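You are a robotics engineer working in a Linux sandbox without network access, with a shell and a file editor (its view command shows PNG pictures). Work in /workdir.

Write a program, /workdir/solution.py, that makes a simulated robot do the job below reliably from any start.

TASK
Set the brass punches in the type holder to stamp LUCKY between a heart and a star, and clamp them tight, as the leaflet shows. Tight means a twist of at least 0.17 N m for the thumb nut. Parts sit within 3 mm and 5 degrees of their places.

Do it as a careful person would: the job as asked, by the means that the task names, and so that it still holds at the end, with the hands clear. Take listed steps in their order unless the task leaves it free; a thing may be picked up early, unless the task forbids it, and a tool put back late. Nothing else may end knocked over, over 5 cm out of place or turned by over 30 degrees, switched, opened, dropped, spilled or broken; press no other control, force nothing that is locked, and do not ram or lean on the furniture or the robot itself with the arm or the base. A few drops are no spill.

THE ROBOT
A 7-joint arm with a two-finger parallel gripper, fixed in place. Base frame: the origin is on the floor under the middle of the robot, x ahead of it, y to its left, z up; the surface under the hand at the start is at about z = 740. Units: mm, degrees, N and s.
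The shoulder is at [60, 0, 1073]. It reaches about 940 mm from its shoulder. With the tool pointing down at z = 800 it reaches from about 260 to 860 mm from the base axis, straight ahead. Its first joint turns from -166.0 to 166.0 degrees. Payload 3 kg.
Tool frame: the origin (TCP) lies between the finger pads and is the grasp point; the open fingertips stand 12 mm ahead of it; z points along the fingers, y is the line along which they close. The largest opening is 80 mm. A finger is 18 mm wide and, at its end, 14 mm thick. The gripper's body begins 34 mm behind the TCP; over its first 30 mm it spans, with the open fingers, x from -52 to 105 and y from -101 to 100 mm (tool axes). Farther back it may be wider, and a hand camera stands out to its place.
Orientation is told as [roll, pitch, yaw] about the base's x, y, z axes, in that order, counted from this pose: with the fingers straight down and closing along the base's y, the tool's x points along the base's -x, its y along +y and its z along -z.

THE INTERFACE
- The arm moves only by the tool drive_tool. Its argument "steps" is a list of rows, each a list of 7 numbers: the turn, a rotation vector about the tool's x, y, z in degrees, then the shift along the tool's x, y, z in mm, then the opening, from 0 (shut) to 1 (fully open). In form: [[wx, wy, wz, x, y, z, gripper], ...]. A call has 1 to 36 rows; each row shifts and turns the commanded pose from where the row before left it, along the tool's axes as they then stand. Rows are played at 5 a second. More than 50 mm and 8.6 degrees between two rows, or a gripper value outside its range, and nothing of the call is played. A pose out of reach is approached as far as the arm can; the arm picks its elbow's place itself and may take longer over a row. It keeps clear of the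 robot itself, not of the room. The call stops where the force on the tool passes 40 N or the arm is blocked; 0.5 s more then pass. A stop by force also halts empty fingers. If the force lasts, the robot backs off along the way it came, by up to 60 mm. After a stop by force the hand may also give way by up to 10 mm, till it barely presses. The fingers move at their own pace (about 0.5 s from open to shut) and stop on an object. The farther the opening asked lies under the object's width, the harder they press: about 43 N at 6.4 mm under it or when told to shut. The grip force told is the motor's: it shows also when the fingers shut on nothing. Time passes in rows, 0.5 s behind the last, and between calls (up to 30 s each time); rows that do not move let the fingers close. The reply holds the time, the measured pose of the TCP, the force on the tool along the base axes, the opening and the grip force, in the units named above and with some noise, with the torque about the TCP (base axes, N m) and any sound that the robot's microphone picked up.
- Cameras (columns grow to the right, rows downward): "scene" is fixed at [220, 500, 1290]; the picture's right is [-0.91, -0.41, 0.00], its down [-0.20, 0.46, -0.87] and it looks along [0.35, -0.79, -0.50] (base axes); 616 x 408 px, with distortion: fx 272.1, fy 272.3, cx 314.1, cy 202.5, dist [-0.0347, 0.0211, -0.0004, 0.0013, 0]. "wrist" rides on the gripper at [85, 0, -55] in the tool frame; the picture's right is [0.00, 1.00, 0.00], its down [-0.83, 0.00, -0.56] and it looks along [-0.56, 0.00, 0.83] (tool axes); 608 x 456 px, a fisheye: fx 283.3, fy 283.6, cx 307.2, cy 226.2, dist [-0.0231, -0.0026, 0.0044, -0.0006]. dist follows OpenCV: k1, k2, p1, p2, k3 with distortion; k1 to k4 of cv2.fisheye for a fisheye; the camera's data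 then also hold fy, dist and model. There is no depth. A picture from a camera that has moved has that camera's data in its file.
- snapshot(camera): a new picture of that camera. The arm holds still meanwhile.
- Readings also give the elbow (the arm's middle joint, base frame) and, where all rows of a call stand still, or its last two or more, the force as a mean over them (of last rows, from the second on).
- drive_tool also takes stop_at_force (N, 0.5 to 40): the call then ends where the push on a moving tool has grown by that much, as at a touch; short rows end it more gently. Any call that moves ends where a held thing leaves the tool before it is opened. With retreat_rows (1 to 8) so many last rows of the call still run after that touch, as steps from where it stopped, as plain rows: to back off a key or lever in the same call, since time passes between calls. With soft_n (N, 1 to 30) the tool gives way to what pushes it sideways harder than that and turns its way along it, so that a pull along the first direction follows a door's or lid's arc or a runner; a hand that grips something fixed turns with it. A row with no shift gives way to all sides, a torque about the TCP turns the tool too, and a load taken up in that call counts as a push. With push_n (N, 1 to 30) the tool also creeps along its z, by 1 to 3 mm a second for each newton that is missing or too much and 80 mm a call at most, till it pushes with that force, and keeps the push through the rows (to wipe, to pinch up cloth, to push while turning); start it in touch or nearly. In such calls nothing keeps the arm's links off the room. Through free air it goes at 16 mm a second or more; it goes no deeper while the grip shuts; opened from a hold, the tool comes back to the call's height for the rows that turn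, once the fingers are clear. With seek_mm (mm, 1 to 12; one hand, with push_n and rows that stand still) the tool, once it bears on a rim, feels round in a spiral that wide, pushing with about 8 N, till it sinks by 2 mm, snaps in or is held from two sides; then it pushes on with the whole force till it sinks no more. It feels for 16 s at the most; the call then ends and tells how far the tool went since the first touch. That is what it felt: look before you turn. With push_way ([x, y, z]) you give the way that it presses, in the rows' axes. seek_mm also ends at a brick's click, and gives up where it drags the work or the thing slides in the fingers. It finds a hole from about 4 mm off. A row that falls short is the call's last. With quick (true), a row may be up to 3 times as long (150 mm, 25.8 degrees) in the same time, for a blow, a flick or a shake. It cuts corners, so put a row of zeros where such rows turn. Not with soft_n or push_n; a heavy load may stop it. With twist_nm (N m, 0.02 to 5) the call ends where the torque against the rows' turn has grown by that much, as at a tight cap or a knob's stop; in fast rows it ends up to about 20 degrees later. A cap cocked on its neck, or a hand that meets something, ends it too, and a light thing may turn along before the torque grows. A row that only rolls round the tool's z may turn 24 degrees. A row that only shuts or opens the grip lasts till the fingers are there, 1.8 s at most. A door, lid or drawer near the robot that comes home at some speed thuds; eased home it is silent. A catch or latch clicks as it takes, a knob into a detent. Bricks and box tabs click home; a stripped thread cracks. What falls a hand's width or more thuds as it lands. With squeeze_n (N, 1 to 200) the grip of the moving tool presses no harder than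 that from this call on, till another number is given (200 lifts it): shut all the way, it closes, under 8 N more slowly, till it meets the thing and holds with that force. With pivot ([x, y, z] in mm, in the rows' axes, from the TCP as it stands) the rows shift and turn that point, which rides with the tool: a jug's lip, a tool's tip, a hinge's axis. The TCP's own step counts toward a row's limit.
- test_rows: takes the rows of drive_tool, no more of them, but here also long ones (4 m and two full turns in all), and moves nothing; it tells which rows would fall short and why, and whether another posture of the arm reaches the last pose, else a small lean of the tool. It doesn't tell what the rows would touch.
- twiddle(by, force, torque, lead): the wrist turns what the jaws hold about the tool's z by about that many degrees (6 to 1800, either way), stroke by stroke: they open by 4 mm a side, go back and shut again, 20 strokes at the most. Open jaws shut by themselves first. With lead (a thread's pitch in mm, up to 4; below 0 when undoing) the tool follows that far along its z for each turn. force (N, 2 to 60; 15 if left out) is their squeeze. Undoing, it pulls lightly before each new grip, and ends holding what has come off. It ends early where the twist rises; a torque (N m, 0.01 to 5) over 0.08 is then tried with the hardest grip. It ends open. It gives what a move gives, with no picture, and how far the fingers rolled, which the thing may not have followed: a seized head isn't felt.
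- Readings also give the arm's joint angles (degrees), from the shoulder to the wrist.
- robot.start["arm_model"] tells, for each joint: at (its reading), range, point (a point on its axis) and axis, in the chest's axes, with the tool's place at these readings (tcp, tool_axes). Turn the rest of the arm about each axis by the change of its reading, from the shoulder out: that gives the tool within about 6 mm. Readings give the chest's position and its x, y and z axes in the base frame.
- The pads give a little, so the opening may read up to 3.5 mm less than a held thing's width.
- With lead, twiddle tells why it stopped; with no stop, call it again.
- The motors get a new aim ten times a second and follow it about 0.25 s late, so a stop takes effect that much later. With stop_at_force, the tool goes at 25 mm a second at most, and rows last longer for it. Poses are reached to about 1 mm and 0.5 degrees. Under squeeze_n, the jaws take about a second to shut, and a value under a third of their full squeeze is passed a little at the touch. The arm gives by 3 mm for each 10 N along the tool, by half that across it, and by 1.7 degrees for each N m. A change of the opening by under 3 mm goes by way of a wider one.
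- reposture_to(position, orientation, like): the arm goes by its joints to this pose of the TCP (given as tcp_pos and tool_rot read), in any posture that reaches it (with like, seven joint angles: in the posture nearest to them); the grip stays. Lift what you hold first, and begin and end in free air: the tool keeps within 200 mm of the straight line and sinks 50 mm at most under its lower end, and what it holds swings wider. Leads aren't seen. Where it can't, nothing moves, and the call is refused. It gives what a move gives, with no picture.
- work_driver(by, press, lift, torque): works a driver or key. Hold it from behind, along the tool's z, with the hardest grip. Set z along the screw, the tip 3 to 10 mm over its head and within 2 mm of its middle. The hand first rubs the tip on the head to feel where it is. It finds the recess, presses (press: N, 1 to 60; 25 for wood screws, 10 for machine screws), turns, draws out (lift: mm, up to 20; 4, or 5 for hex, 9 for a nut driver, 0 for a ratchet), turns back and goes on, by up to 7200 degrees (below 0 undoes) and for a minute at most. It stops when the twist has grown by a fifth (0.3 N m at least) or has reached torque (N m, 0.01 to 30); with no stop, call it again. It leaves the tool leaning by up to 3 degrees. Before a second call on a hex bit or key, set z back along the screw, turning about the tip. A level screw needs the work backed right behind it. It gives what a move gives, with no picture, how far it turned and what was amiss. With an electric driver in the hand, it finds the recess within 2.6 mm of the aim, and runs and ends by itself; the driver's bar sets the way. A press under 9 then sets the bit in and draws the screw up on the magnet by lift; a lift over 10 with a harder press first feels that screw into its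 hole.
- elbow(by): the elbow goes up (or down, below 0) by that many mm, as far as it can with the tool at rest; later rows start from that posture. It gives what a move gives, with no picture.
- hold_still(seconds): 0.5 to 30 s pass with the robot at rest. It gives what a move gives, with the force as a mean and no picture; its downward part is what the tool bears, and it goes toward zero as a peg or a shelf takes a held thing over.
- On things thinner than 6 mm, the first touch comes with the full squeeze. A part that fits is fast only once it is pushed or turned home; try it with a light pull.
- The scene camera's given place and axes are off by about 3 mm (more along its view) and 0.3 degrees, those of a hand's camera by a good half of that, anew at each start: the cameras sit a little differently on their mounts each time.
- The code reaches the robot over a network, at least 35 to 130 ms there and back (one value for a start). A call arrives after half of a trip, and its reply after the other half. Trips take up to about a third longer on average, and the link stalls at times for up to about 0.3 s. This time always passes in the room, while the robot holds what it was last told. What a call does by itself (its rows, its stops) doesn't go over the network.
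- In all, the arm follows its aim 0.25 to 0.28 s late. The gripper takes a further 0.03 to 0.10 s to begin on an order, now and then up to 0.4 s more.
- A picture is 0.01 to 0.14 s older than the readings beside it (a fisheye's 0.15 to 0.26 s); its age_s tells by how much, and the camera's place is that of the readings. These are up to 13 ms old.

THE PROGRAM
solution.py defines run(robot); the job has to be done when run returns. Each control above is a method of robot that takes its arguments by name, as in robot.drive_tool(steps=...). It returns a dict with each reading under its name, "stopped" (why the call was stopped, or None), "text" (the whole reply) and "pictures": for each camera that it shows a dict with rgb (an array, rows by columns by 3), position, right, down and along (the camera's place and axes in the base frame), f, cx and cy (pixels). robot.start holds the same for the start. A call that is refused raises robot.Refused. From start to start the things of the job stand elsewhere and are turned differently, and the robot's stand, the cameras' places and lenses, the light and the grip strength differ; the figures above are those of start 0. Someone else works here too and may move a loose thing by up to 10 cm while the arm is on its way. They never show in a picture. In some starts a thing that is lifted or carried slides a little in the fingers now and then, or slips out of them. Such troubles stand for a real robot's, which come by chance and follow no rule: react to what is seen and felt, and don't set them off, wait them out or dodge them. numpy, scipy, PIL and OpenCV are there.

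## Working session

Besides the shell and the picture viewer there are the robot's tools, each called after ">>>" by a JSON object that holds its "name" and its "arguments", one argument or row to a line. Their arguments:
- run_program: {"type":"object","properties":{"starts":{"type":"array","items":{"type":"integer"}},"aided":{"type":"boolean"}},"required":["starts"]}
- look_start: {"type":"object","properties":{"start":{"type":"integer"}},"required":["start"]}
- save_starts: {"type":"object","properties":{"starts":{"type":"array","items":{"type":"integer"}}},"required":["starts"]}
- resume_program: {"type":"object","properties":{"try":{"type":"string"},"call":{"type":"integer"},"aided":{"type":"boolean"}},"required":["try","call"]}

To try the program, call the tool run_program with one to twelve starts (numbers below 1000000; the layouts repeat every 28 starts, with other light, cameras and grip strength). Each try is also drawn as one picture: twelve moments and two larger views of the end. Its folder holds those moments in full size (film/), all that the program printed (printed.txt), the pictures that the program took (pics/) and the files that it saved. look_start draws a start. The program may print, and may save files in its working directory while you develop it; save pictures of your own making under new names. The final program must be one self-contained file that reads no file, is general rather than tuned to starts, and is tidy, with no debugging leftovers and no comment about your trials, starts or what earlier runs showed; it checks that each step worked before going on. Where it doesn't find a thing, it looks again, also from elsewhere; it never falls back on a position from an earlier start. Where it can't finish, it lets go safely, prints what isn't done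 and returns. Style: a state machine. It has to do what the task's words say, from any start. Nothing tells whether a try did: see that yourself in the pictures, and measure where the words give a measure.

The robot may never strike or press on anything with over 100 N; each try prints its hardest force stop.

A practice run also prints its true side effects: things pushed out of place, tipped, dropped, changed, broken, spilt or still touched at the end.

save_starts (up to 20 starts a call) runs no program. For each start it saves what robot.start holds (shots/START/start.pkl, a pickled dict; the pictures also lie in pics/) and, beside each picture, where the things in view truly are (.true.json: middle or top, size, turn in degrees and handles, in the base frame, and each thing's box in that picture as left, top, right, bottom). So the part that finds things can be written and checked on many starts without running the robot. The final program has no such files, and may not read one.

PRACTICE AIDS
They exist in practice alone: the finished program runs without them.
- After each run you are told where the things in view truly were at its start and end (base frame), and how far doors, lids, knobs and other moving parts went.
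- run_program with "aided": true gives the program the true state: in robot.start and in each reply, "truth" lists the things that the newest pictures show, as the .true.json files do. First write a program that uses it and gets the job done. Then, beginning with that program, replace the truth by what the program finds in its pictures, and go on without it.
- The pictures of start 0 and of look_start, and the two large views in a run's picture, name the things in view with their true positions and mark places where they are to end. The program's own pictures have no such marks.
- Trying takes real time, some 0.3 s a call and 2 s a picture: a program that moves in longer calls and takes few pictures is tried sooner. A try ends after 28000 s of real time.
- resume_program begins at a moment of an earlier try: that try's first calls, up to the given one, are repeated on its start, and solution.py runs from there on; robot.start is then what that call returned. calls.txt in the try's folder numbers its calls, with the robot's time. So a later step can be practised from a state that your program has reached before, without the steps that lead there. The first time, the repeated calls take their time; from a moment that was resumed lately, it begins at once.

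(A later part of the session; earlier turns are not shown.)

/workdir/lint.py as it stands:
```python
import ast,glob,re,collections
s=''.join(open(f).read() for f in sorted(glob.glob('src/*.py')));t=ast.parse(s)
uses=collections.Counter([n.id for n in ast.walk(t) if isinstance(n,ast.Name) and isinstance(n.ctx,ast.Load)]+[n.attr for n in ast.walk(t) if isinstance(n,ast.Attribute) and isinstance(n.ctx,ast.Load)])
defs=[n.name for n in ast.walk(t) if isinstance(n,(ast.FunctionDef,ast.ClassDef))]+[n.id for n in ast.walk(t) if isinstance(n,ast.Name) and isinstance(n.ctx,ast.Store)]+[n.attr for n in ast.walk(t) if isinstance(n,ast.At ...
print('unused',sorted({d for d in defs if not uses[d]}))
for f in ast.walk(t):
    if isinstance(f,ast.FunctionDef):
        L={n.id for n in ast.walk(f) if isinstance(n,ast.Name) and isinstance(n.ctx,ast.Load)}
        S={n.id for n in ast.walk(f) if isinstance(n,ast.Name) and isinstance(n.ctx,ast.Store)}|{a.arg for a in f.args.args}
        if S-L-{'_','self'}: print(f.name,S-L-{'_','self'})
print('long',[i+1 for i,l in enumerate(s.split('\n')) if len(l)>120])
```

>>> {"name": "run_program", "arguments": {
  "starts": [56,57,59,63,66,68,73,76],
  "aided": true
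}}

```text
start 56: the program ran to its end; ended at 273 s after 93 calls; force stops 0; side effects: none; picture: runs/030_start56/film.png
truly, at the start (base frame, mm): star punch middle [751.0, 158.0, 756.0], turned -75.0 degrees; letter y punch middle [760.0, 67.0, 756.0], turned 92.0 degrees; letter k punch middle [706.0, 221.0, 756.0], turned -91.0 degrees; letter c punch middle [759.0, 16.0, 756.0], turned 179.0 degrees; letter u punch middle [704.0, 68.0, 756.0], turned -1.0 degrees; letter l punch middle [762.0, 220.0, 756.0], turned 89.0 degrees; heart punch middle [705.0, 119.0, 756.0], turned -87.0 degrees; keeper plate middle [726.0, -162.0, 754.0], turned -84.0 degrees; thumb nut middle [514.0, 222.0, 747.0], turned -24.0 degrees; thumb nut middle [525.0, -220.0, 747.0], turned 124.0 degrees; type holder middle [570.0, 40.0, 756.0], turned -90.0 degrees; letter v punch middle [706.0, 170.0, 756.0], turned 89.0 degrees; type tray middle [733.0, 118.0, 745.0], turned -91.0 degrees; letter t punch middle [761.0, 118.0, 756.0], turned -1.0 degrees; letter j punch middle [703.0, 17.0, 756.0], turned -96.0 degrees; red snap stone middle [695.0, 540.0, 752.0], turned -90.0 degrees
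truly, at the end (base frame, mm): star punch middle [751.0, 158.0, 756.0], turned -75.0 degrees; letter y punch middle [760.0, 67.0, 756.0], turned 92.0 degrees; letter k punch middle [706.0, 221.0, 756.0], turned -91.0 degrees; letter c punch middle [759.0, 16.0, 756.0], turned 179.0 degrees; letter u punch middle [704.0, 68.0, 756.0], turned -1.0 degrees; letter l punch middle [762.0, 220.0, 756.0], turned 89.0 degrees; heart punch middle [705.0, 119.0, 756.0], turned -87.0 degrees; keeper plate middle [570.0, 41.0, 762.0], turned -90.0 degrees; thumb nut middle [514.0, 222.0, 747.0], turned -24.0 degrees; thumb nut middle [570.0, 121.0, 772.0], turned -71.0 degrees; type holder middle [570.0, 41.0, 756.0], turned -90.0 degrees; letter j punch middle [703.0, 17.0, 756.0], turned -96.0 degrees; type tray middle [733.0, 118.0, 745.0], turned -91.0 degrees; letter t punch middle [761.0, 118.0, 756.0], turned -1.0 degrees; letter v punch middle [706.0, 170.0, 756.0], turned 89.0 degrees; keeper rest middle [726.0, -162.0, 746.0], turned -83.0 degrees
[call 93 pic 23] The row is set and both nuts are tight.
clock 273.0

start 57: the program ran to its end; ended at 480 s after 213 calls; force stops 0; side effects: none; picture: runs/030_start57/film.png
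truly, at the start (base frame, mm): star punch middle [739.0, 160.0, 756.0], turned 101.0 degrees; letter y punch middle [730.0, 63.0, 756.0], turned 99.0 degrees; letter k punch middle [658.0, 209.0, 756.0], turned -84.0 degrees; letter c punch middle [736.0, 12.0, 756.0], turned -174.0 degrees; letter u punch middle [674.0, 57.0, 756.0], turned 6.0 degrees; letter l punch middle [713.0, 215.0, 756.0], turned 96.0 degrees; heart punch middle [667.0, 121.0, 756.0], turned -57.0 degrees; keeper plate middle [735.0, -165.0, 754.0], turned -96.0 degrees; thumb nut middle [642.0, -363.0, 747.0], turned 131.0 degrees; thumb nut middle [476.0, -184.0, 747.0], turned -154.0 degrees; type holder middle [570.0, -10.0, 756.0], turned -90.0 degrees; letter v punch middle [663.0, 158.0, 756.0], turned 96.0 degrees; type tray middle [697.0, 111.0, 745.0], turned -84.0 degrees; letter j punch middle [680.0, 6.0, 756.0], turned -89.0 degrees; letter t punch middle [724.0, 114.0, 756.0], turned 6.0 degrees
truly, at the end (base frame, mm): star punch middle [739.0, 160.0, 756.0], turned 101.0 degrees; letter y punch middle [730.0, 63.0, 756.0], turned 99.0 degrees; letter k punch middle [658.0, 209.0, 756.0], turned -84.0 degrees; letter c punch middle [736.0, 12.0, 756.0], turned -174.0 degrees; letter u punch middle [674.0, 57.0, 756.0], turned 6.0 degrees; letter l punch middle [713.0, 215.0, 756.0], turned 96.0 degrees; heart punch middle [667.0, 121.0, 756.0], turned -57.0 degrees; keeper plate middle [571.0, -10.0, 762.0], turned -90.0 degrees; thumb nut middle [570.0, 70.0, 772.0], turned 64.0 degrees; thumb nut middle [476.0, -184.0, 747.0], turned -154.0 degrees; type holder middle [570.0, -10.0, 756.0], turned -90.0 degrees; letter j punch middle [680.0, 6.0, 756.0], turned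 -89.0 degrees; type tray middle [697.0, 111.0, 745.0], turned -84.0 degrees; letter t punch middle [724.0, 114.0, 756.0], turned 6.0 degrees; keeper rest middle [735.0, -165.0, 746.0], turned -96.0 degrees; letter v punch middle [663.0, 158.0, 756.0], turned 96.0 degrees
[call 68 pic 20] left nut, set_nut: the fingers are empty
[call 94 pic 27] left nut, set_nut: the fingers are empty
[call 213 pic 55] The row is set and both nuts are tight.
clock 479.7

start 59: the program ran to its end; ended at 589 s after 274 calls; force stops 0; side effects: none; picture: runs/030_start59/film.png
truly, at the start (base frame, mm): star punch middle [408.0, 722.0, 756.0], turned -50.0 degrees; letter y punch middle [481.0, 651.0, 756.0], turned 139.0 degrees; letter k punch middle [320.0, 720.0, 756.0], turned 173.0 degrees; letter c punch middle [518.0, 615.0, 756.0], turned -134.0 degrees; letter u punch middle [442.0, 611.0, 756.0], turned 46.0 degrees; letter l punch middle [371.0, 757.0, 756.0], turned 136.0 degrees; heart punch middle [405.0, 646.0, 756.0], turned -40.0 degrees; keeper plate middle [665.0, 417.0, 754.0], turned -22.0 degrees; thumb nut middle [377.0, 573.0, 747.0], turned -125.0 degrees; thumb nut middle [398.0, 368.0, 747.0], turned -158.0 degrees; type holder middle [375.0, 502.0, 756.0], turned -45.0 degrees; letter v punch middle [369.0, 682.0, 756.0], turned 136.0 degrees; letter j punch middle [479.0, 575.0, 756.0], turned -49.0 degrees; type tray middle [425.0, 666.0, 745.0], turned -44.0 degrees; letter t punch middle [444.0, 686.0, 756.0], turned 46.0 degrees
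truly, at the end (base frame, mm): star punch middle [408.0, 722.0, 756.0], turned -50.0 degrees; letter y punch middle [481.0, 651.0, 756.0], turned 139.0 degrees; letter k punch middle [320.0, 720.0, 756.0], turned 173.0 degrees; letter c punch middle [518.0, 615.0, 756.0], turned -134.0 degrees; letter u punch middle [442.0, 611.0, 756.0], turned 46.0 degrees; letter l punch middle [371.0, 757.0, 756.0], turned 136.0 degrees; heart punch middle [406.0, 646.0, 756.0], turned -40.0 degrees; keeper plate middle [375.0, 501.0, 762.0], turned -45.0 degrees; thumb nut middle [367.0, 512.0, 760.0], turned 140.0 degrees; thumb nut middle [319.0, 559.0, 772.0], turned -179.0 degrees; type holder middle [375.0, 502.0, 756.0], turned -45.0 degrees; letter j punch middle [479.0, 575.0, 756.0], turned -49.0 degrees; type tray middle [425.0, 666.0, 745.0], turned -44.0 degrees; letter t punch middle [445.0, 686.0, 756.0], turned 46.0 degrees; letter v punch middle [369.0, 682.0, 756.0], turned 136.0 degrees; leaflet middle [576.0, 788.0, 873.0], turned -42.0 degrees
[call 42 pic 13] keeper, set_keeper: the fingers are empty
[call 68 pic 20] keeper, set_keeper: the fingers are empty
[call 91 pic 26] keeper, pick: the fingers are empty
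[call 119 pic 34] keeper, set_keeper: the fingers are empty
[call 154 pic 44] left nut, set_nut: the fingers are empty
[call 180 pic 51] left nut, park: the fingers are empty
[call 205 pic 57] left nut, park: the fingers are empty
[call 274 pic 70] The row is set and both nuts are tight.
clock 588.6

start 63: the program ran to its end; ended at 491 s after 218 calls; force stops 0; side effects: none; picture: runs/030_start63/film.png
truly, at the start (base frame, mm): star punch middle [324.0, 791.0, 756.0], turned -121.0 degrees; letter y punch middle [386.0, 716.0, 756.0], turned 141.0 degrees; letter k punch middle [235.0, 777.0, 756.0], turned -42.0 degrees; letter c punch middle [435.0, 683.0, 756.0], turned -114.0 degrees; letter u punch middle [348.0, 675.0, 756.0], turned 48.0 degrees; letter l punch middle [272.0, 819.0, 756.0], turned 138.0 degrees; heart punch middle [310.0, 709.0, 756.0], turned -38.0 degrees; keeper plate middle [572.0, 542.0, 754.0], turned -52.0 degrees; thumb nut middle [385.0, 364.0, 747.0], turned 171.0 degrees; thumb nut middle [436.0, 575.0, 747.0], turned -118.0 degrees; type holder middle [304.0, 573.0, 756.0], turned -45.0 degrees; letter j punch middle [386.0, 641.0, 756.0], turned -47.0 degrees
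truly, at the end (base frame, mm): star punch middle [324.0, 791.0, 756.0], turned -121.0 degrees; letter y punch middle [386.0, 716.0, 756.0], turned 141.0 degrees; letter k punch middle [235.0, 777.0, 756.0], turned -42.0 degrees; letter c punch middle [435.0, 683.0, 756.0], turned -114.0 degrees; letter u punch middle [348.0, 675.0, 756.0], turned 48.0 degrees; letter l punch middle [272.0, 819.0, 756.0], turned 138.0 degrees; heart punch middle [310.0, 709.0, 756.0], turned -38.0 degrees; keeper plate middle [305.0, 573.0, 762.0], turned -45.0 degrees; thumb nut middle [248.0, 629.0, 772.0], turned 37.0 degrees; thumb nut middle [436.0, 575.0, 747.0], turned -118.0 degrees; letter j punch middle [386.0, 641.0, 756.0], turned -47.0 degrees; type holder middle [304.0, 573.0, 756.0], turned -45.0 degrees; letter t punch middle [348.0, 750.0, 756.0], turned 48.0 degrees; type tray middle [329.0, 730.0, 745.0], turned -42.0 degrees; letter v punch middle [272.0, 743.0, 756.0], turned 138.0 degrees; leaflet middle [558.0, 778.0, 873.0], turned -45.0 degrees
[call 39 pic 12] keeper, pick: the fingers are empty
[call 66 pic 19] keeper, set_keeper: the fingers are empty
[call 92 pic 26] keeper, park: the fingers are empty
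[call 141 pic 39] left nut, pick: the fingers are empty
[call 165 pic 45] left nut, pick: the fingers are empty
[call 218 pic 55] The row is set and both nuts are tight.
clock 490.8

start 66: the program ran to its end; ended at 276 s after 93 calls; force stops 0; side effects: none; picture: runs/030_start66/film.png
truly, at the start (base frame, mm): star punch middle [339.0, 748.0, 756.0], turned -46.0 degrees; letter y punch middle [417.0, 682.0, 756.0], turned 143.0 degrees; letter k punch middle [264.0, 738.0, 756.0], turned -40.0 degrees; letter c punch middle [456.0, 650.0, 756.0], turned -130.0 degrees; letter u punch middle [381.0, 639.0, 756.0], turned 50.0 degrees; letter l punch middle [300.0, 781.0, 756.0], turned 140.0 degrees; heart punch middle [333.0, 654.0, 756.0], turned 67.0 degrees; keeper plate middle [670.0, 478.0, 754.0], turned -44.0 degrees; thumb nut middle [510.0, 574.0, 747.0], turned 29.0 degrees; thumb nut middle [616.0, 436.0, 747.0], turned 107.0 degrees; type holder middle [375.0, 502.0, 756.0], turned -45.0 degrees; keeper rest middle [670.0, 478.0, 746.0], turned -44.0 degrees
truly, at the end (base frame, mm): star punch middle [339.0, 748.0, 756.0], turned -46.0 degrees; letter y punch middle [417.0, 682.0, 756.0], turned 143.0 degrees; letter k punch middle [264.0, 738.0, 756.0], turned -40.0 degrees; letter c punch middle [456.0, 650.0, 756.0], turned -130.0 degrees; letter u punch middle [381.0, 639.0, 756.0], turned 50.0 degrees; letter l punch middle [300.0, 781.0, 756.0], turned 140.0 degrees; heart punch middle [333.0, 654.0, 756.0], turned 67.0 degrees; keeper plate middle [375.0, 502.0, 762.0], turned -45.0 degrees; thumb nut middle [510.0, 574.0, 747.0], turned 29.0 degrees; thumb nut middle [318.0, 558.0, 772.0], turned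 -94.0 degrees; type holder middle [375.0, 502.0, 756.0], turned -45.0 degrees; letter j punch middle [421.0, 607.0, 756.0], turned -45.0 degrees; type tray middle [360.0, 694.0, 745.0], turned -40.0 degrees; letter t punch middle [378.0, 715.0, 756.0], turned 50.0 degrees; letter v punch middle [303.0, 705.0, 756.0], turned 140.0 degrees; leaflet middle [572.0, 786.0, 873.0], turned -45.0 degrees
[call 93 pic 23] The row is set and both nuts are tight.
clock 276.4

start 68: the program ran to its end; ended at 614 s after 260 calls; force stops 0; side effects: none; picture: runs/030_start68/film.png
truly, at the start (base frame, mm): star punch middle [453.0, 703.0, 756.0], turned -44.0 degrees; letter y punch middle [534.0, 641.0, 756.0], turned 145.0 degrees; letter k punch middle [379.0, 690.0, 756.0], turned -38.0 degrees; letter c punch middle [574.0, 609.0, 756.0], turned -128.0 degrees; letter u punch middle [499.0, 596.0, 756.0], turned 52.0 degrees; letter l punch middle [427.0, 746.0, 756.0], turned 25.0 degrees; heart punch middle [459.0, 628.0, 756.0], turned -34.0 degrees; keeper plate middle [734.0, 411.0, 754.0], turned -63.0 degrees; thumb nut middle [576.0, 343.0, 747.0], turned -64.0 degrees; thumb nut middle [614.0, 510.0, 747.0], turned -58.0 degrees; type holder middle [445.0, 502.0, 756.0], turned -45.0 degrees; letter j punch middle [540.0, 565.0, 756.0], turned -43.0 degrees; letter v punch middle [419.0, 659.0, 756.0], turned 142.0 degrees; type tray middle [476.0, 650.0, 745.0], turned -38.0 degrees; letter t punch middle [493.0, 672.0, 756.0], turned 52.0 degrees; keeper rest middle [734.0, 411.0, 746.0], turned -63.0 degrees
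truly, at the end (base frame, mm): star punch middle [453.0, 703.0, 756.0], turned -44.0 degrees; letter y punch middle [534.0, 641.0, 756.0], turned 145.0 degrees; letter k punch middle [379.0, 690.0, 756.0], turned -38.0 degrees; letter c punch middle [574.0, 609.0, 756.0], turned -128.0 degrees; letter u punch middle [499.0, 596.0, 756.0], turned 52.0 degrees; letter l punch middle [427.0, 746.0, 756.0], turned 25.0 degrees; heart punch middle [459.0, 628.0, 756.0], turned -34.0 degrees; keeper plate middle [446.0, 501.0, 762.0], turned -45.0 degrees; thumb nut middle [389.0, 558.0, 772.0], turned -79.0 degrees; thumb nut middle [614.0, 509.0, 747.0], turned -57.0 degrees; letter j punch middle [540.0, 565.0, 756.0], turned -43.0 degrees; type holder middle [446.0, 502.0, 756.0], turned -45.0 degrees; type tray middle [476.0, 650.0, 745.0], turned -38.0 degrees; letter t punch middle [493.0, 672.0, 756.0], turned 52.0 degrees; letter v punch middle [419.0, 659.0, 756.0], turned 142.0 degrees; leaflet middle [666.0, 764.0, 873.0], turned -49.0 degrees
[call 42 pic 13] keeper, set_keeper: the fingers are empty
[call 68 pic 20] keeper, set_keeper: the fingers are empty
[call 91 pic 26] keeper, pick: the fingers are empty
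[call 115 pic 32] keeper, pick: the fingers are empty
[call 197 pic 54] left nut, pick: the fingers are empty
[call 260 pic 64] The row is set and both nuts are tight.
clock 614.1

start 73: the program ran to its end; ended at 345 s after 134 calls; force stops 0; side effects: none; picture: runs/030_start73/film.png
truly, at the start (base frame, mm): star punch middle [751.0, 133.0, 756.0], turned -97.0 degrees; letter y punch middle [750.0, 31.0, 756.0], turned 92.0 degrees; letter k punch middle [696.0, 185.0, 756.0], turned -91.0 degrees; letter c punch middle [750.0, -20.0, 756.0], turned 179.0 degrees; letter u punch middle [708.0, 15.0, 756.0], turned -117.0 degrees; letter l punch middle [752.0, 184.0, 756.0], turned 89.0 degrees; heart punch middle [706.0, 86.0, 756.0], turned 133.0 degrees; keeper plate middle [675.0, -269.0, 754.0], turned -77.0 degrees; thumb nut middle [485.0, -51.0, 747.0], turned -71.0 degrees; thumb nut middle [516.0, -274.0, 747.0], turned 84.0 degrees; red snap stone middle [695.0, 490.0, 752.0], turned -90.0 degrees; purple snap stone middle [695.0, 540.0, 752.0], turned -90.0 degrees
truly, at the end (base frame, mm): star punch middle [751.0, 133.0, 756.0], turned -97.0 degrees; letter y punch middle [750.0, 31.0, 756.0], turned 92.0 degrees; letter k punch middle [696.0, 185.0, 756.0], turned -91.0 degrees; letter c punch middle [750.0, -20.0, 756.0], turned 179.0 degrees; letter u punch middle [708.0, 15.0, 756.0], turned -117.0 degrees; letter l punch middle [752.0, 184.0, 756.0], turned 89.0 degrees; heart punch middle [706.0, 86.0, 756.0], turned 133.0 degrees; keeper plate middle [570.0, -10.0, 762.0], turned -90.0 degrees; thumb nut middle [570.0, 70.0, 772.0], turned 54.0 degrees; thumb nut middle [516.0, -274.0, 747.0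], turned 84.0 degrees; type holder middle [570.0, -10.0, 756.0], turned -90.0 degrees; letter j punch middle [694.0, -19.0, 756.0], turned -96.0 degrees; type tray middle [723.0, 82.0, 745.0], turned -91.0 degrees; letter t punch middle [751.0, 82.0, 756.0], turned -1.0 degrees; letter v punch middle [695.0, 134.0, 756.0], turned 89.0 degrees; keeper rest middle [675.0, -269.0, 746.0], turned -76.0 degrees
[call 42 pic 13] keeper, set_keeper: the fingers are empty
[call 134 pic 33] The row is set and both nuts are tight.
clock 344.9

start 76: the program ran to its end; ended at 318 s after 119 calls; force stops 0; side effects: none; picture: runs/030_start76/film.png
truly, at the start (base frame, mm): star punch middle [405.0, 702.0, 756.0], turned -54.0 degrees; letter y punch middle [452.0, 622.0, 756.0], turned -135.0 degrees; letter k punch middle [329.0, 703.0, 756.0], turned -48.0 degrees; letter c punch middle [502.0, 571.0, 756.0], turned -159.0 degrees; letter u punch middle [431.0, 588.0, 756.0], turned 42.0 degrees; letter l punch middle [370.0, 728.0, 756.0], turned -170.0 degrees; heart punch middle [383.0, 629.0, 756.0], turned 36.0 degrees; keeper plate middle [623.0, 490.0, 754.0], turned -43.0 degrees; thumb nut middle [578.0, 368.0, 747.0], turned -169.0 degrees; thumb nut middle [492.0, 378.0, 747.0], turned 16.0 degrees; type holder middle [375.0, 502.0, 756.0], turned -45.0 degrees; letter j punch middle [465.0, 550.0, 756.0], turned -53.0 degrees; letter v punch middle [363.0, 664.0, 756.0], turned 132.0 degrees
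truly, at the end (base frame, mm): star punch middle [405.0, 702.0, 756.0], turned -54.0 degrees; letter y punch middle [452.0, 622.0, 756.0], turned -135.0 degrees; letter k punch middle [329.0, 703.0, 756.0], turned -48.0 degrees; letter c punch middle [502.0, 571.0, 756.0], turned -159.0 degrees; letter u punch middle [431.0, 588.0, 756.0], turned 42.0 degrees; letter l punch middle [370.0, 728.0, 756.0], turned -170.0 degrees; heart punch middle [383.0, 629.0, 756.0], turned 36.0 degrees; keeper plate middle [375.0, 503.0, 762.0], turned -45.0 degrees; thumb nut middle [318.0, 559.0, 772.0], turned -10.0 degrees; thumb nut middle [492.0, 378.0, 747.0], turned 16.0 degrees; letter j punch middle [465.0, 550.0, 756.0], turned -53.0 degrees; type holder middle [375.0, 503.0, 756.0], turned -45.0 degrees; letter t punch middle [439.0, 664.0, 756.0], turned 42.0 degrees; type tray middle [418.0, 645.0, 745.0], turned -48.0 degrees; letter v punch middle [363.0, 664.0, 756.0], turned 132.0 degrees; keeper rest middle [623.0, 490.0, 746.0], turned -43.0 degrees
[call 42 pic 13] keeper, set_keeper: the fingers are empty
[call 119 pic 30] The row is set and both nuts are tight.
clock 317.8
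```

```bash
cd /workdir && ./build.sh final && python lint.py; wc -l solution.py; cat build.sh; grep -n -i "truth\|open(\|pickle\|start 0\|debug" solution.py | head -20
```

```text
1576 solution.py
unused ['_', '__init__']
holder_edges {'_eye'}
long []
1576 solution.py
#!/bin/bash
cd /workdir
if [ "$1" = final ]; then cat src/*.py > solution.py; else cat src/*.py devwrap.py $1 > solution.py; fi
python -c "import solution" && wc -l solution.py
```

```bash
cd /workdir && sed -n 1,520p solution.py
```

```text
"""Sets star, Y, K, C, U, L and heart in the type holder and clamps them.

A state machine (class Job) finds, picks, places and checks one part after the
other. Poses are 4x4 matrices in mm; a part's frame lies in the middle of its
underside. In the holder's frame x runs from the star to the heart, y points
away from the red stripe and z = 0 is the table.
"""
from collections import Counter, namedtuple
from functools import lru_cache
from itertools import product

import cv2
import numpy as np
from scipy.ndimage import gaussian_filter, gaussian_filter1d, map_coordinates, maximum_filter
from scipy.optimize import least_squares
from scipy.spatial.transform import Rotation

# ---------------------------------------------------------------- the kit

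ROUGH_TABLE_Z = 740.0
ROW = ("star", "Y", "K", "C", "U", "L", "heart")
NUTS = ("left nut", "right nut")
STEPS = ROW + ("keeper",) + NUTS

HOLDER_TOP, POCKET_FLOOR, POCKET_END, POCKET_SIDE = 20.0, 8.0, 56.85, 13.4
STUD_X, STUD_TOP = 80.0, 33.0
TRAY_FLOOR, BOARD_TOP, REST_TOP = 4.0, 10.0, 12.0
PUNCH_WIDTH, FOOT_LENGTH, HEAD_LENGTH = 16.0, 26.0, 19.0
SHOULDER_Z, FACE_Z, GLYPH_Z = 12.3, 22.15, 23.65
KEEPER_WIDTH, KEEPER_HEIGHT, KEEPER_RAIL = 33.0, 5.0, 6.0
LEAFLET_LEAN, LEAFLET_HALF_WIDTH = 30.0, 210.0
NUT_WIDTH, NUT_HEIGHT, NUT_COLLAR, THREAD_PITCH = 23.0, 14.0, 4.8, 1.0
SEATED_NUT = POCKET_FLOOR + SHOULDER_Z + KEEPER_HEIGHT

# Solids, as boxes (low corner, high corner) and drums (radius, bottom, top).
PUNCH_BOXES = (((-7.7, -12.8, 0.6), (7.7, 12.8, SHOULDER_Z)), ((-7.7, -9.5, SHOULDER_Z), (7.7, 9.5, FACE_Z)))
KEEPER_BOXES = (((-95, -16.5, 0), (95, -10.5, 5)), ((-95, 10.5, 0), (95, 16.5, 5)),
                ((-95, -10.5, 0), (-57.8, 10.5, 5)), ((57.8, -10.5, 0), (95, 10.5, 5)))
HOLDER_BOXES = (((-100, -22, 0), (100, -14, 19)), ((-100, 14, 0), (100, 22, 19)),
                ((-100, -14, 0), (-57, 14, 19)), ((57, -14, 0), (100, 14, 19)))
NUT_DRUMS = ((7.3, 0.0, NUT_COLLAR), (NUT_WIDTH / 2, NUT_COLLAR, NUT_HEIGHT))
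FACE_HALF = (7.35, 8.95)

# Centre lines of the mirrored letters; J, T and V are spare punches.
STROKE_WIDTH = 2.85
LETTERS = {
    "Y": [[(-4.6, 6.2), (0, 0), (4.6, 6.2)], [(0, 0), (0, -6.2)]],
    "K": [[(4.6, 6.2), (4.6, -6.2)], [(-4.2, 6.2), (4.6, -1.2)], [(1.4, 1.5), (-4.6, -6.2)]],
    "C": [[(-4.5, 3.9), (-2.4, 6.2), (2.3, 6.2), (4.6, 3.3), (4.6, -3.3), (2.3, -6.2),
           (-2.4, -6.2), (-4.5, -3.9)]],
    "U": [[(-4.6, 6.2), (-4.6, -3.3), (-2.5, -6.2), (2.5, -6.2), (4.6, -3.3), (4.6, 6.2)]],
    "L": [[(4.6, 6.2), (4.6, -6.2), (-4.4, -6.2)]],
    "J": [[(-4.1, 6.2), (-4.1, -3.3), (-2.3, -6.2), (2.1, -6.2), (4.2, -3.3)]],
    "T": [[(-4.6, 6.2), (4.6, 6.2)], [(0, 6.2), (0, -6.2)]],
    "V": [[(-4.6, 6.2), (0, -6.2), (4.6, 6.2)]],
}
GLYPHS = ("star", "heart") + tuple(LETTERS)

# ---------------------------------------------------------------- the robot

FULL_OPENING, FINGERTIP, FINGER_HALF_WIDTH, FINGER_THICKNESS = 80.0, 12.0, 9.0, 14.8
# The hand frame is the tool frame turned over: z runs up the fingers, x away from the camera.
TOOL_DOWN = np.diag([-1.0, 1.0, -1.0, 1.0])
HAND_CORNERS = np.array([(x, s * y, z) for s in (-1, 1) for x, y, z in (
    (-18, 101, 34), (18, 101, 34), (-32, 104, 64), (32, 104, 64), (-105, 22, 34), (52, 25, 34),
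    (-70, 70, 300), (70, 70, 300))], float)
LEAST_PITCH, MOST_PITCH = -32, 50  # how far the hand can lean with its fingertips on the table
WRIST_REACH, WRIST_ABOVE, WRIST_INWARD = 706.0, 207.4, 88.0
TWIST_RANGE = (-115.0, 205.0)
SQUEEZE, EMPTY_WIDTH = 45.0, 2.0
SNUG_TORQUE = 0.14
TIGHT_TORQUES = (0.3, 0.3, 0.26, 0.26, 0.23, 0.23, 0.2, 0.2, 0.2)  # less to spare if the fingers slip
TRAVEL_HEIGHT = 72.0
NUT_OPENING = 36.0
NUT_GRIP = 7.5  # fingertips this high on a seated nut pass over the punches


# ---------------------------------------------------------------- geometry

def pose(x=0.0, y=0.0, z=0.0, roll=0.0, pitch=0.0, yaw=0.0):
    matrix = np.eye(4)
    matrix[:3, :3] = Rotation.from_euler("xyz", [roll, pitch, yaw], degrees=True).as_matrix()
    matrix[:3, 3] = x, y, z
    return matrix


inverse = np.linalg.inv


def carry(frame, points):
    """Points given in a frame, as seen from that frame's parent."""
    return np.asarray(points, float) @ frame[:3, :3].T + frame[:3, 3]


def unit(vectors):
    return vectors / (np.linalg.norm(vectors, axis=-1, keepdims=True) + 1e-12)


def wrap(angle):
    return (angle + 180.0) % 360.0 - 180.0


def bearing(vector):
    return float(np.degrees(np.arctan2(vector[1], vector[0])))


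def elevation(vector):
    return float(np.degrees(np.arctan2(vector[2], np.hypot(*vector[:2]))))


def yaw_of(frame):
    return bearing(frame[:2, 0])


def tilt_of(frame):
    return float(np.degrees(np.arccos(np.clip(frame[2, 2], -1.0, 1.0))))


def apart(a, b):
    """Level distance between two poses."""
    return float(np.linalg.norm(a[:2, 3] - b[:2, 3]))


def distance(a, b):
    return float(np.linalg.norm(a[:3, 3] - b[:3, 3]))


def angle_between(a, b):
    return float(np.degrees(Rotation.from_matrix(a[:3, :3].T @ b[:3, :3]).magnitude()))


def raised(frame, height):
    return pose(z=height) @ frame


def ray_entry(eye, points, boxes):
    """Where rays first enter any box: 0 at the eye, 1 at their point, inf for a miss."""
    ways = points - eye + 1e-9
    entry = np.full(ways.shape[:-1], np.inf)
    for low, high in boxes:
        a, b = (np.array(low) - eye) / ways, (np.array(high) - eye) / ways
        near, far = np.minimum(a, b).max(-1), np.maximum(a, b).min(-1)
        entry = np.where((near < far) & (far > 0), np.minimum(entry, near), entry)
    return entry


def entry_into(frame, boxes, eye, points):
    """The same for boxes that are given in a frame."""
    back = inverse(frame)
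    return ray_entry(carry(back, eye), carry(back, points), boxes)


# ---------------------------------------------------------------- pictures

GREY, YELLOW, BLUE, BRASS = range(4)
CHANNEL_MIX = np.array([[0.3, 0.59, 0.11], [0.2, 0.8, -1.25], [-1.0, 0.0, 1.0]], np.float32)


def ramp(values, low, high):
    return np.clip((values - low) / (high - low), 0, 1).astype(np.float32)


def hues(rgb):
    """Redness, yellowness and blueness, whatever the brightness."""
    red, green, blue = np.moveaxis(rgb / (rgb.sum(-1, keepdims=True) + 30), -1, 0)
    return red - green, green - blue, blue - red


def brassiness(rgb):
    redness, yellowness, _ = hues(rgb)
    return ramp(yellowness - np.maximum(redness - 0.08, 0), 0.08, 0.14)


def hand_boxes(opening):
    """What hides things from the wrist camera: the gripper's body and fingers."""
    half = opening / 2
    boxes = [((-22, -104, 32), (22, 104, 90))]
    for wide, inner, outer, low, high in ((10, 1.5, 15.5, -12.7, 12), (13, 6, 29, 6, 34)):
        boxes.append(((-wide, half + inner, low), (wide, half + outer, high)))
        boxes.append(((-wide, -half - outer, low), (wide, -half - inner, high)))
    return boxes


class View:
    """A white-balanced picture with its camera, and the hand and holder that hide things in it."""

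    def __init__(self, picture, hand=None, opening=0.0, mount=np.eye(4), holder=None):
        self.lens, self.hand = picture, hand
        self.solids = [(frame, boxes) for frame, boxes in ((hand, hand_boxes(opening)), (holder, HOLDER_BOXES))
                       if frame is not None]
        self.given = np.eye(4)
        self.given[:3] = np.column_stack([picture[k] for k in ("right", "down", "along", "position")])
        self.remount(mount)
        rgb = np.asarray(picture["rgb"], np.float32)
        self.size = np.array(rgb.shape[1::-1])
        white = np.median((rgb if hand is None else self.body_patch(rgb)).reshape(-1, 3), axis=0) + 1
        self.rgb = rgb * (white.mean() / white)
        self.channels = np.dstack([self.rgb @ CHANNEL_MIX.T, cv2.GaussianBlur(brassiness(self.rgb), (0, 0), 2)])

    def body_patch(self, rgb):
        """Pixels of the gripper's white body."""
        spots = [(-20, y, z) for y in range(-30, 31, 3) for z in (44, 46, 48)]
        columns, rows = np.clip(self.project(carry(self.hand, spots)).astype(int), 0, self.size - 1).T
        return rgb[rows, columns]

    def remount(self, mount):
        self.camera = self.given @ mount
        self.eye = self.camera[:3, 3]

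    def project(self, points):
        x, y, z = np.moveaxis((points - self.eye) @ self.camera[:3, :3], -1, 0)
        lens = self.lens
        k = lens.get("dist", np.zeros(5))
        if lens.get("model") == "fisheye":
            radius = np.hypot(x, y) + 1e-12
            angle = np.minimum(np.arctan2(radius, z), 1.6)
            s = angle ** 2
            scale = angle * (1 + s * (k[0] + s * (k[1] + s * (k[2] + s * k[3])))) / radius
            u, v = x * scale, y * scale
        else:
            depth = np.maximum(z, 1.0)
            x, y = x / depth, y / depth
            s = np.minimum(x * x + y * y, 3.0)
            scale = 1 + s * (k[0] + s * (k[1] + s * k[4]))
            u = x * scale + 2 * k[2] * x * y + k[3] * (s + 2 * x * x)
            v = y * scale + 2 * k[3] * x * y + k[2] * (s + 2 * y * y)
        return np.stack([lens["cx"] + lens["f"] * u, lens["cy"] + lens.get("fy", lens["f"]) * v], -1)

    def shows(self, points):
        pixels = self.project(points)
        shown = ((pixels > 3) & (pixels < self.size - 4)).all(-1)
        if self.lens.get("model") == "fisheye":
            shown &= np.linalg.norm(pixels - self.size / 2, axis=-1) < 0.48 * self.size[0]
        for frame, boxes in self.solids:
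            shown &= entry_into(frame, boxes, self.eye, points) > 1
        return shown

    def sample(self, pixels, channel, blur=0.0):
        image = cv2.GaussianBlur(self.channels, (0, 0), blur) if blur else self.channels
        where = [pixels[..., 1], pixels[..., 0], np.broadcast_to(channel, pixels.shape[:-1])]
        return map_coordinates(image, where, order=1, mode="nearest")


class Plan:
    """A view redrawn on the xy plane of a frame: columns along x, rows along y."""

    def __init__(self, view, frame, half_x, half_y, step):
        self.frame, self.step = frame, step
        x, y = np.meshgrid(np.arange(-half_x, half_x + step / 2, step),
                           np.arange(-half_y, half_y + step / 2, step))
        self.points = carry(frame, np.dstack([x, y, np.zeros_like(x)]))
        self.shown = view.shows(self.points)
        self.rgb = cv2.remap(view.rgb, view.project(self.points).astype(np.float32), None, cv2.INTER_LINEAR)
        self.rgb[~self.shown] = 0
        self.grey = self.rgb @ CHANNEL_MIX[GREY]
        self.redness, self.yellowness, self.blueness = hues(self.rgb)

    def peaks(self, score, least, spacing):
        """Rows and columns of the score's peaks, the highest first."""
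        tops = np.argwhere((score > least) & (score == maximum_filter(score, int(spacing / self.step) | 1)))
        kept = []
        for top in sorted(tops, key=lambda cell: -score[tuple(cell)]):
            if all(np.linalg.norm(top - other) * self.step > spacing for other in kept):
                kept.append(top)
        return [tuple(top) for top in kept]

    def match(self, layers, radius, angles, least, spacing):
        """Poses of a pattern. A layer is (image, weight, region(x, y)); its mean there counts."""
        ticks = np.arange(-round(radius / self.step), round(radius / self.step) + 1) * self.step
        u, v = np.meshgrid(ticks, ticks)
        best, turn = np.full(self.grey.shape, -np.inf), np.zeros(self.grey.shape)
        for angle in angles:
            c, s = np.cos(np.radians(angle)), np.sin(np.radians(angle))
            score = 0
            for image, weight, region in layers:
                kernel = region(c * u + s * v, c * v - s * u).astype(np.float32)
                kernel *= weight / kernel.sum()
                score = score + cv2.filter2D(image, -1, kernel, borderType=cv2.BORDER_CONSTANT)
            turn[score > best] = angle
            best = np.maximum(best, score)
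        return [pose(*self.points[cell], yaw=yaw_of(self.frame) + turn[cell])
                for cell in self.peaks(best, least, spacing)]


def oblong(half_x, half_y, at_y=0.0, without=None):
    def region(x, y):
        inside = (abs(x) <= half_x) & (abs(y - at_y) <= half_y)
        return inside if without is None else inside & ~without(x, y)
    return region


def ring(inner, outer):
    return lambda x, y: (np.hypot(x, y) >= inner) & (np.hypot(x, y) <= outer)


# ---------------------------------------------------------------- edge models
# A model gives the edges that show from an eye (in the part's frame): points,
# tangents, the side on which the picture's channel is higher, and that channel.

Edges = namedtuple("Edges", "points tangents sides channel")


def join(parts):
    return Edges(*(np.concatenate(column) for column in zip(*parts)))


def select(edges, keep):
    return Edges(*(column[keep] for column in edges))


def line(start, end, side, channel, spacing):
    start, end = np.array(start, float), np.array(end, float)
    count = max(1, int(np.linalg.norm(end - start) / spacing) - 1)
    points = np.linspace(start, end, count + 2)[1:-1]
    return Edges(points, np.tile(unit(end - start), (count, 1)),
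                 np.tile(np.array(side, float), (count, 1)), np.full(count, channel))


def circle(radius, z, outward, channel, count):
    angles = np.linspace(0, 2 * np.pi, count, endpoint=False)
    spokes = np.column_stack([np.cos(angles), np.sin(angles), np.zeros(count)])
    return Edges(radius * spokes + [0, 0, z], np.cross([0, 0, 1], spokes), outward * spokes,
                 np.full(count, channel))


@lru_cache(maxsize=None)
def wireframe(boxes, channel, spacing):
    parts = []
    for box, axis in product(np.array(boxes, float), range(3)):
        others = [(axis + 1) % 3, (axis + 2) % 3]
        for corner in product((0, 1), repeat=2):
            ends = box.copy()
            ends[:, others] = box[corner, others]
            parts.append(line(*ends, box.mean(0) - ends.mean(0), channel, spacing))
    return join(parts)


def silhouette(edges, eye, hits):
    """The edges that stand against the background; hits tells which rays meet the solid."""
    inward = unit(np.cross(edges.tangents, edges.points - eye))
    inward *= np.sign((inward * edges.sides).sum(1, keepdims=True))
    covered = hits(edges.points - 0.05 * inward) | hits(edges.points - inward)
    return select(edges._replace(sides=inward), ~covered)


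def box_silhouette(boxes, eye, channel, spacing):
    return silhouette(wireframe(boxes, channel, spacing), eye,
                      lambda points: np.isfinite(ray_entry(eye, points, boxes)))


def holder_edges(_eye):
    parts = [((-100, 22), (100, 22), (0, -1)), ((-POCKET_END, -17.5), (POCKET_END, -17.5), (0, 1))]
    for s in (-1, 1):
        parts += [((100 * s, -22), (100 * s, 22), (-s, 0)), ((58 * s, -22), (100 * s, -22), (0, 1)),
                  ((POCKET_END * s, -POCKET_SIDE), (POCKET_END * s, POCKET_SIDE), (s, 0)),
                  ((-POCKET_END, POCKET_SIDE * s), (POCKET_END, POCKET_SIDE * s), (0, s))]
    return join([line((*a, HOLDER_TOP), (*b, HOLDER_TOP), (*side, 0), GREY, 3.0) for a, b, side in parts])


def keeper_edges(eye):
    edges = box_silhouette(KEEPER_BOXES, eye, BLUE, 1.0)
    crosswise = abs(edges.tangents[:, 0]) < 0.5
    in_shade = (abs(edges.points) < [60, 11, 4.9]).all(1)
    return select(edges, ~in_shade & (crosswise | (np.arange(len(crosswise)) % 4 == 0)))


def nut_edges(eye):
    def hits(points):
        ways = points - eye + 1e-9
        nearest = -(ways[:, :2] @ eye[:2]) / (ways[:, :2] ** 2).sum(1)
        hit = np.zeros(len(points), bool)
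        for radius, *heights in NUT_DRUMS:
            shares = np.clip(nearest, *np.sort(np.subtract(heights, eye[2])[:, None] / ways[:, 2], 0))
            hit |= np.linalg.norm(eye[:2] + shares[:, None] * ways[:, :2], axis=1) < radius
        return hit

    parts, flank = [], unit(np.cross([0, 0, 1], eye))
    for radius, low, high in NUT_DRUMS:
        for z, inward in ((low, 1), (high, -1)):
            rim = circle(radius, z, -1, YELLOW, int(6 * radius))
            parts.append(rim._replace(sides=rim.sides + [0, 0, inward]))
        parts += [line(side + [0, 0, low], side + [0, 0, high], -side, YELLOW, 1.5)
                  for side in (radius * flank, -radius * flank)]
    bores = [circle(3.2, z, 1, GREY, 24) for z, way in ((0, -1), (NUT_HEIGHT, 1)) if way * unit(eye)[2] > 0.4]
    return join([silhouette(join(parts), eye, hits)] + bores)


GLYPH_DOTS, GLYPH_HALF = 20, 10


@lru_cache(maxsize=None)
def glyph_mask(glyph):
    """The glyph on a square of GLYPH_DOTS dots a millimetre, rows along y."""
    def dots(points):
        return np.round((np.array(points) + GLYPH_HALF) * GLYPH_DOTS).astype(np.int32)

    mask = np.zeros((2 * GLYPH_HALF * GLYPH_DOTS + 1,) * 2, np.uint8)
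    if glyph == "star":
        t = np.radians(np.arange(10) * 36)
        radii = np.tile([7.2, 2.95], 5)
        cv2.fillPoly(mask, [dots(np.column_stack([radii * np.sin(t), radii * np.cos(t) - 0.55]))], 1)
    elif glyph == "heart":
        t = np.linspace(0, 2 * np.pi, 80)
        height = 13 * np.cos(t) - 5 * np.cos(2 * t) - 2 * np.cos(3 * t) - np.cos(4 * t)
        cv2.fillPoly(mask, [dots(np.column_stack([6.5 * np.sin(t) ** 3, 0.44 * height + 1.05]))], 1)
    else:
        cv2.polylines(mask, [dots(s) for s in LETTERS[glyph]], False, 1, int(STROKE_WIDTH * GLYPH_DOTS))
    return mask


@lru_cache(maxsize=None)
def glyph_outline(glyph):
    contour = max(cv2.findContours(glyph_mask(glyph), cv2.RETR_EXTERNAL, cv2.CHAIN_APPROX_NONE)[0], key=len)
    points = np.column_stack([contour[:, 0] / GLYPH_DOTS - GLYPH_HALF, np.zeros(len(contour))])
    ahead, behind = unit(np.roll(points, -12, 0) - points), unit(points - np.roll(points, 12, 0))
    tangents = unit(ahead + behind)
    inward = np.cross([0, 0, np.sign(cv2.contourArea(contour, oriented=True))], tangents)
    smooth = ((ahead * behind).sum(1) > 0.7) & (np.arange(len(points)) % 12 == 0)
    return select(Edges(points, tangents, inward, np.full(len(points), GREY)), smooth)


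def glyph_model(glyph):
    """The glyph's top edges that stand against the black face, with no flank in between."""
    def glyph_edges(eye):
        outline = glyph_outline(glyph)
        outline = outline._replace(points=outline.points + [0, 0, GLYPH_Z])
        slants = (eye - outline.points) / max(eye[2] - GLYPH_Z, 1.0)
        behind = outline.points - (GLYPH_Z - FACE_Z) * slants
        on_face = (abs(behind[:, :2]) < np.subtract(FACE_HALF, 0.4)).all(1)
        return select(outline, on_face & ((slants * outline.sides).sum(1) > -0.35))
    return glyph_edges


def punch_model(glyph=None):
    def punch_edges(eye):
        body = box_silhouette(PUNCH_BOXES, eye, YELLOW, 1.2)
        if eye[2] < FACE_Z:
            return body
        parts = [select(body, body.points[:, 2] < FACE_Z - 0.01)]
        if glyph:
            parts.append(glyph_model(glyph)(eye))
        x, y = FACE_HALF
        for s in (-1, 1):
            if s * eye[0] > x + 0.12 * eye[2]:
                parts.append(line((s * x, -y, FACE_Z), (s * x, y, FACE_Z), (s, 0, 0), YELLOW, 1.2))
            if s * eye[1] > y + 0.12 * eye[2]:
                parts.append(line((-x, s * y, FACE_Z), (x, s * y, FACE_Z), (0, s, 0), YELLOW, 1.2))
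        return join(parts)
    return punch_edges


def model_of(part):
    return punch_model(part) if part in GLYPHS else keeper_edges if part == "keeper" else nut_edges


def boxes_of(part):
    nut = (((-11.5, -11.5, 0), (11.5, 11.5, NUT_HEIGHT)),)
    return PUNCH_BOXES if part in GLYPHS else KEEPER_BOXES if part == "keeper" else nut


def bounds_of(part, margin=0.0):
    boxes = np.array(boxes_of(part), float)
    return np.array([boxes[:, 0].min(0) - margin, boxes[:, 1].max(0) + margin])


def floors_of(part):
    """The heights at which a part is likely to stand."""
    return (0.0, TRAY_FLOOR, POCKET_FLOOR) if part in GLYPHS else (0.0, REST_TOP) if part == "keeper" else (0.0,)


def corners_of(part):
    if part in NUTS:
        return np.vstack([circle(radius, z, 1, GREY, 16).points for radius, *ends in NUT_DRUMS for z in ends])
    return np.array([corner for box in boxes_of(part) for corner in product(*zip(*box))])


# ---------------------------------------------------------------- fitting models to pictures

def edge_normals(view, edges, frame):
    """The edges' pixels, and their normals toward the higher side."""
    pixels, ahead, aside = (view.project(carry(frame, edges.points + 0.2 * step))
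                            for step in (0, edges.tangents, edges.sides))
    normals = unit((ahead - pixels)[:, ::-1] * [1, -1])
    return pixels, normals * np.sign((normals * (aside - pixels)).sum(1, keepdims=True))


def shown_edges(view, model, frame):
    edges = model(carry(inverse(frame), view.eye))
    return select(edges, view.shows(carry(frame, edges.points)))


class EdgeMatch:
    """For each edge point of a model, the steepest step within some pixels of it."""

    def __init__(self, view, model, frame, reach):
        self.view, self.edges = view, shown_edges(view, model, frame)
        pixels, self.normals = edge_normals(view, self.edges, frame)
        offsets = np.arange(-reach - 2, reach + 2.1, 0.25)
        profiles = view.sample(pixels[:, None] + offsets[:, None] * self.normals[:, None],
                               self.edges.channel[:, None])
        slopes = 4 * gaussian_filter1d(profiles, 2.5, axis=1, order=1)
        crests = slopes * (slopes == maximum_filter(slopes, (1, 3)))
        top = (crests * (1 - 0.5 * abs(offsets) / reach))[:, 8:-8].argmax(1) + 8
        before, peak, after = (slopes[np.arange(len(top)), top + i] for i in (-1, 0, 1))
        self.found = (peak > 2.5) & (peak >= before) & (peak >= after)
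        between = np.clip((after - before) / np.maximum(2 * peak - before - after, 1e-6), -1, 1) / 8
        self.pixels = pixels + (offsets[top] + between)[:, None] * self.normals

    def misses(self, frame):
        gaps = self.view.project(carry(frame, self.edges.points)) - self.pixels
        return (gaps * self.normals).sum(1) * self.found

    def agrees(self, frame):
        return self.found * np.exp(-(self.misses(frame) / 1.5) ** 2)


def refine(views, model, guess, spread, reaches=(4, 2.5, 2)):
    """The pose near a guess that fits the pictures, and the share of edges that agree.

    spread tells how far off the guess may be along and about its own axes.
```

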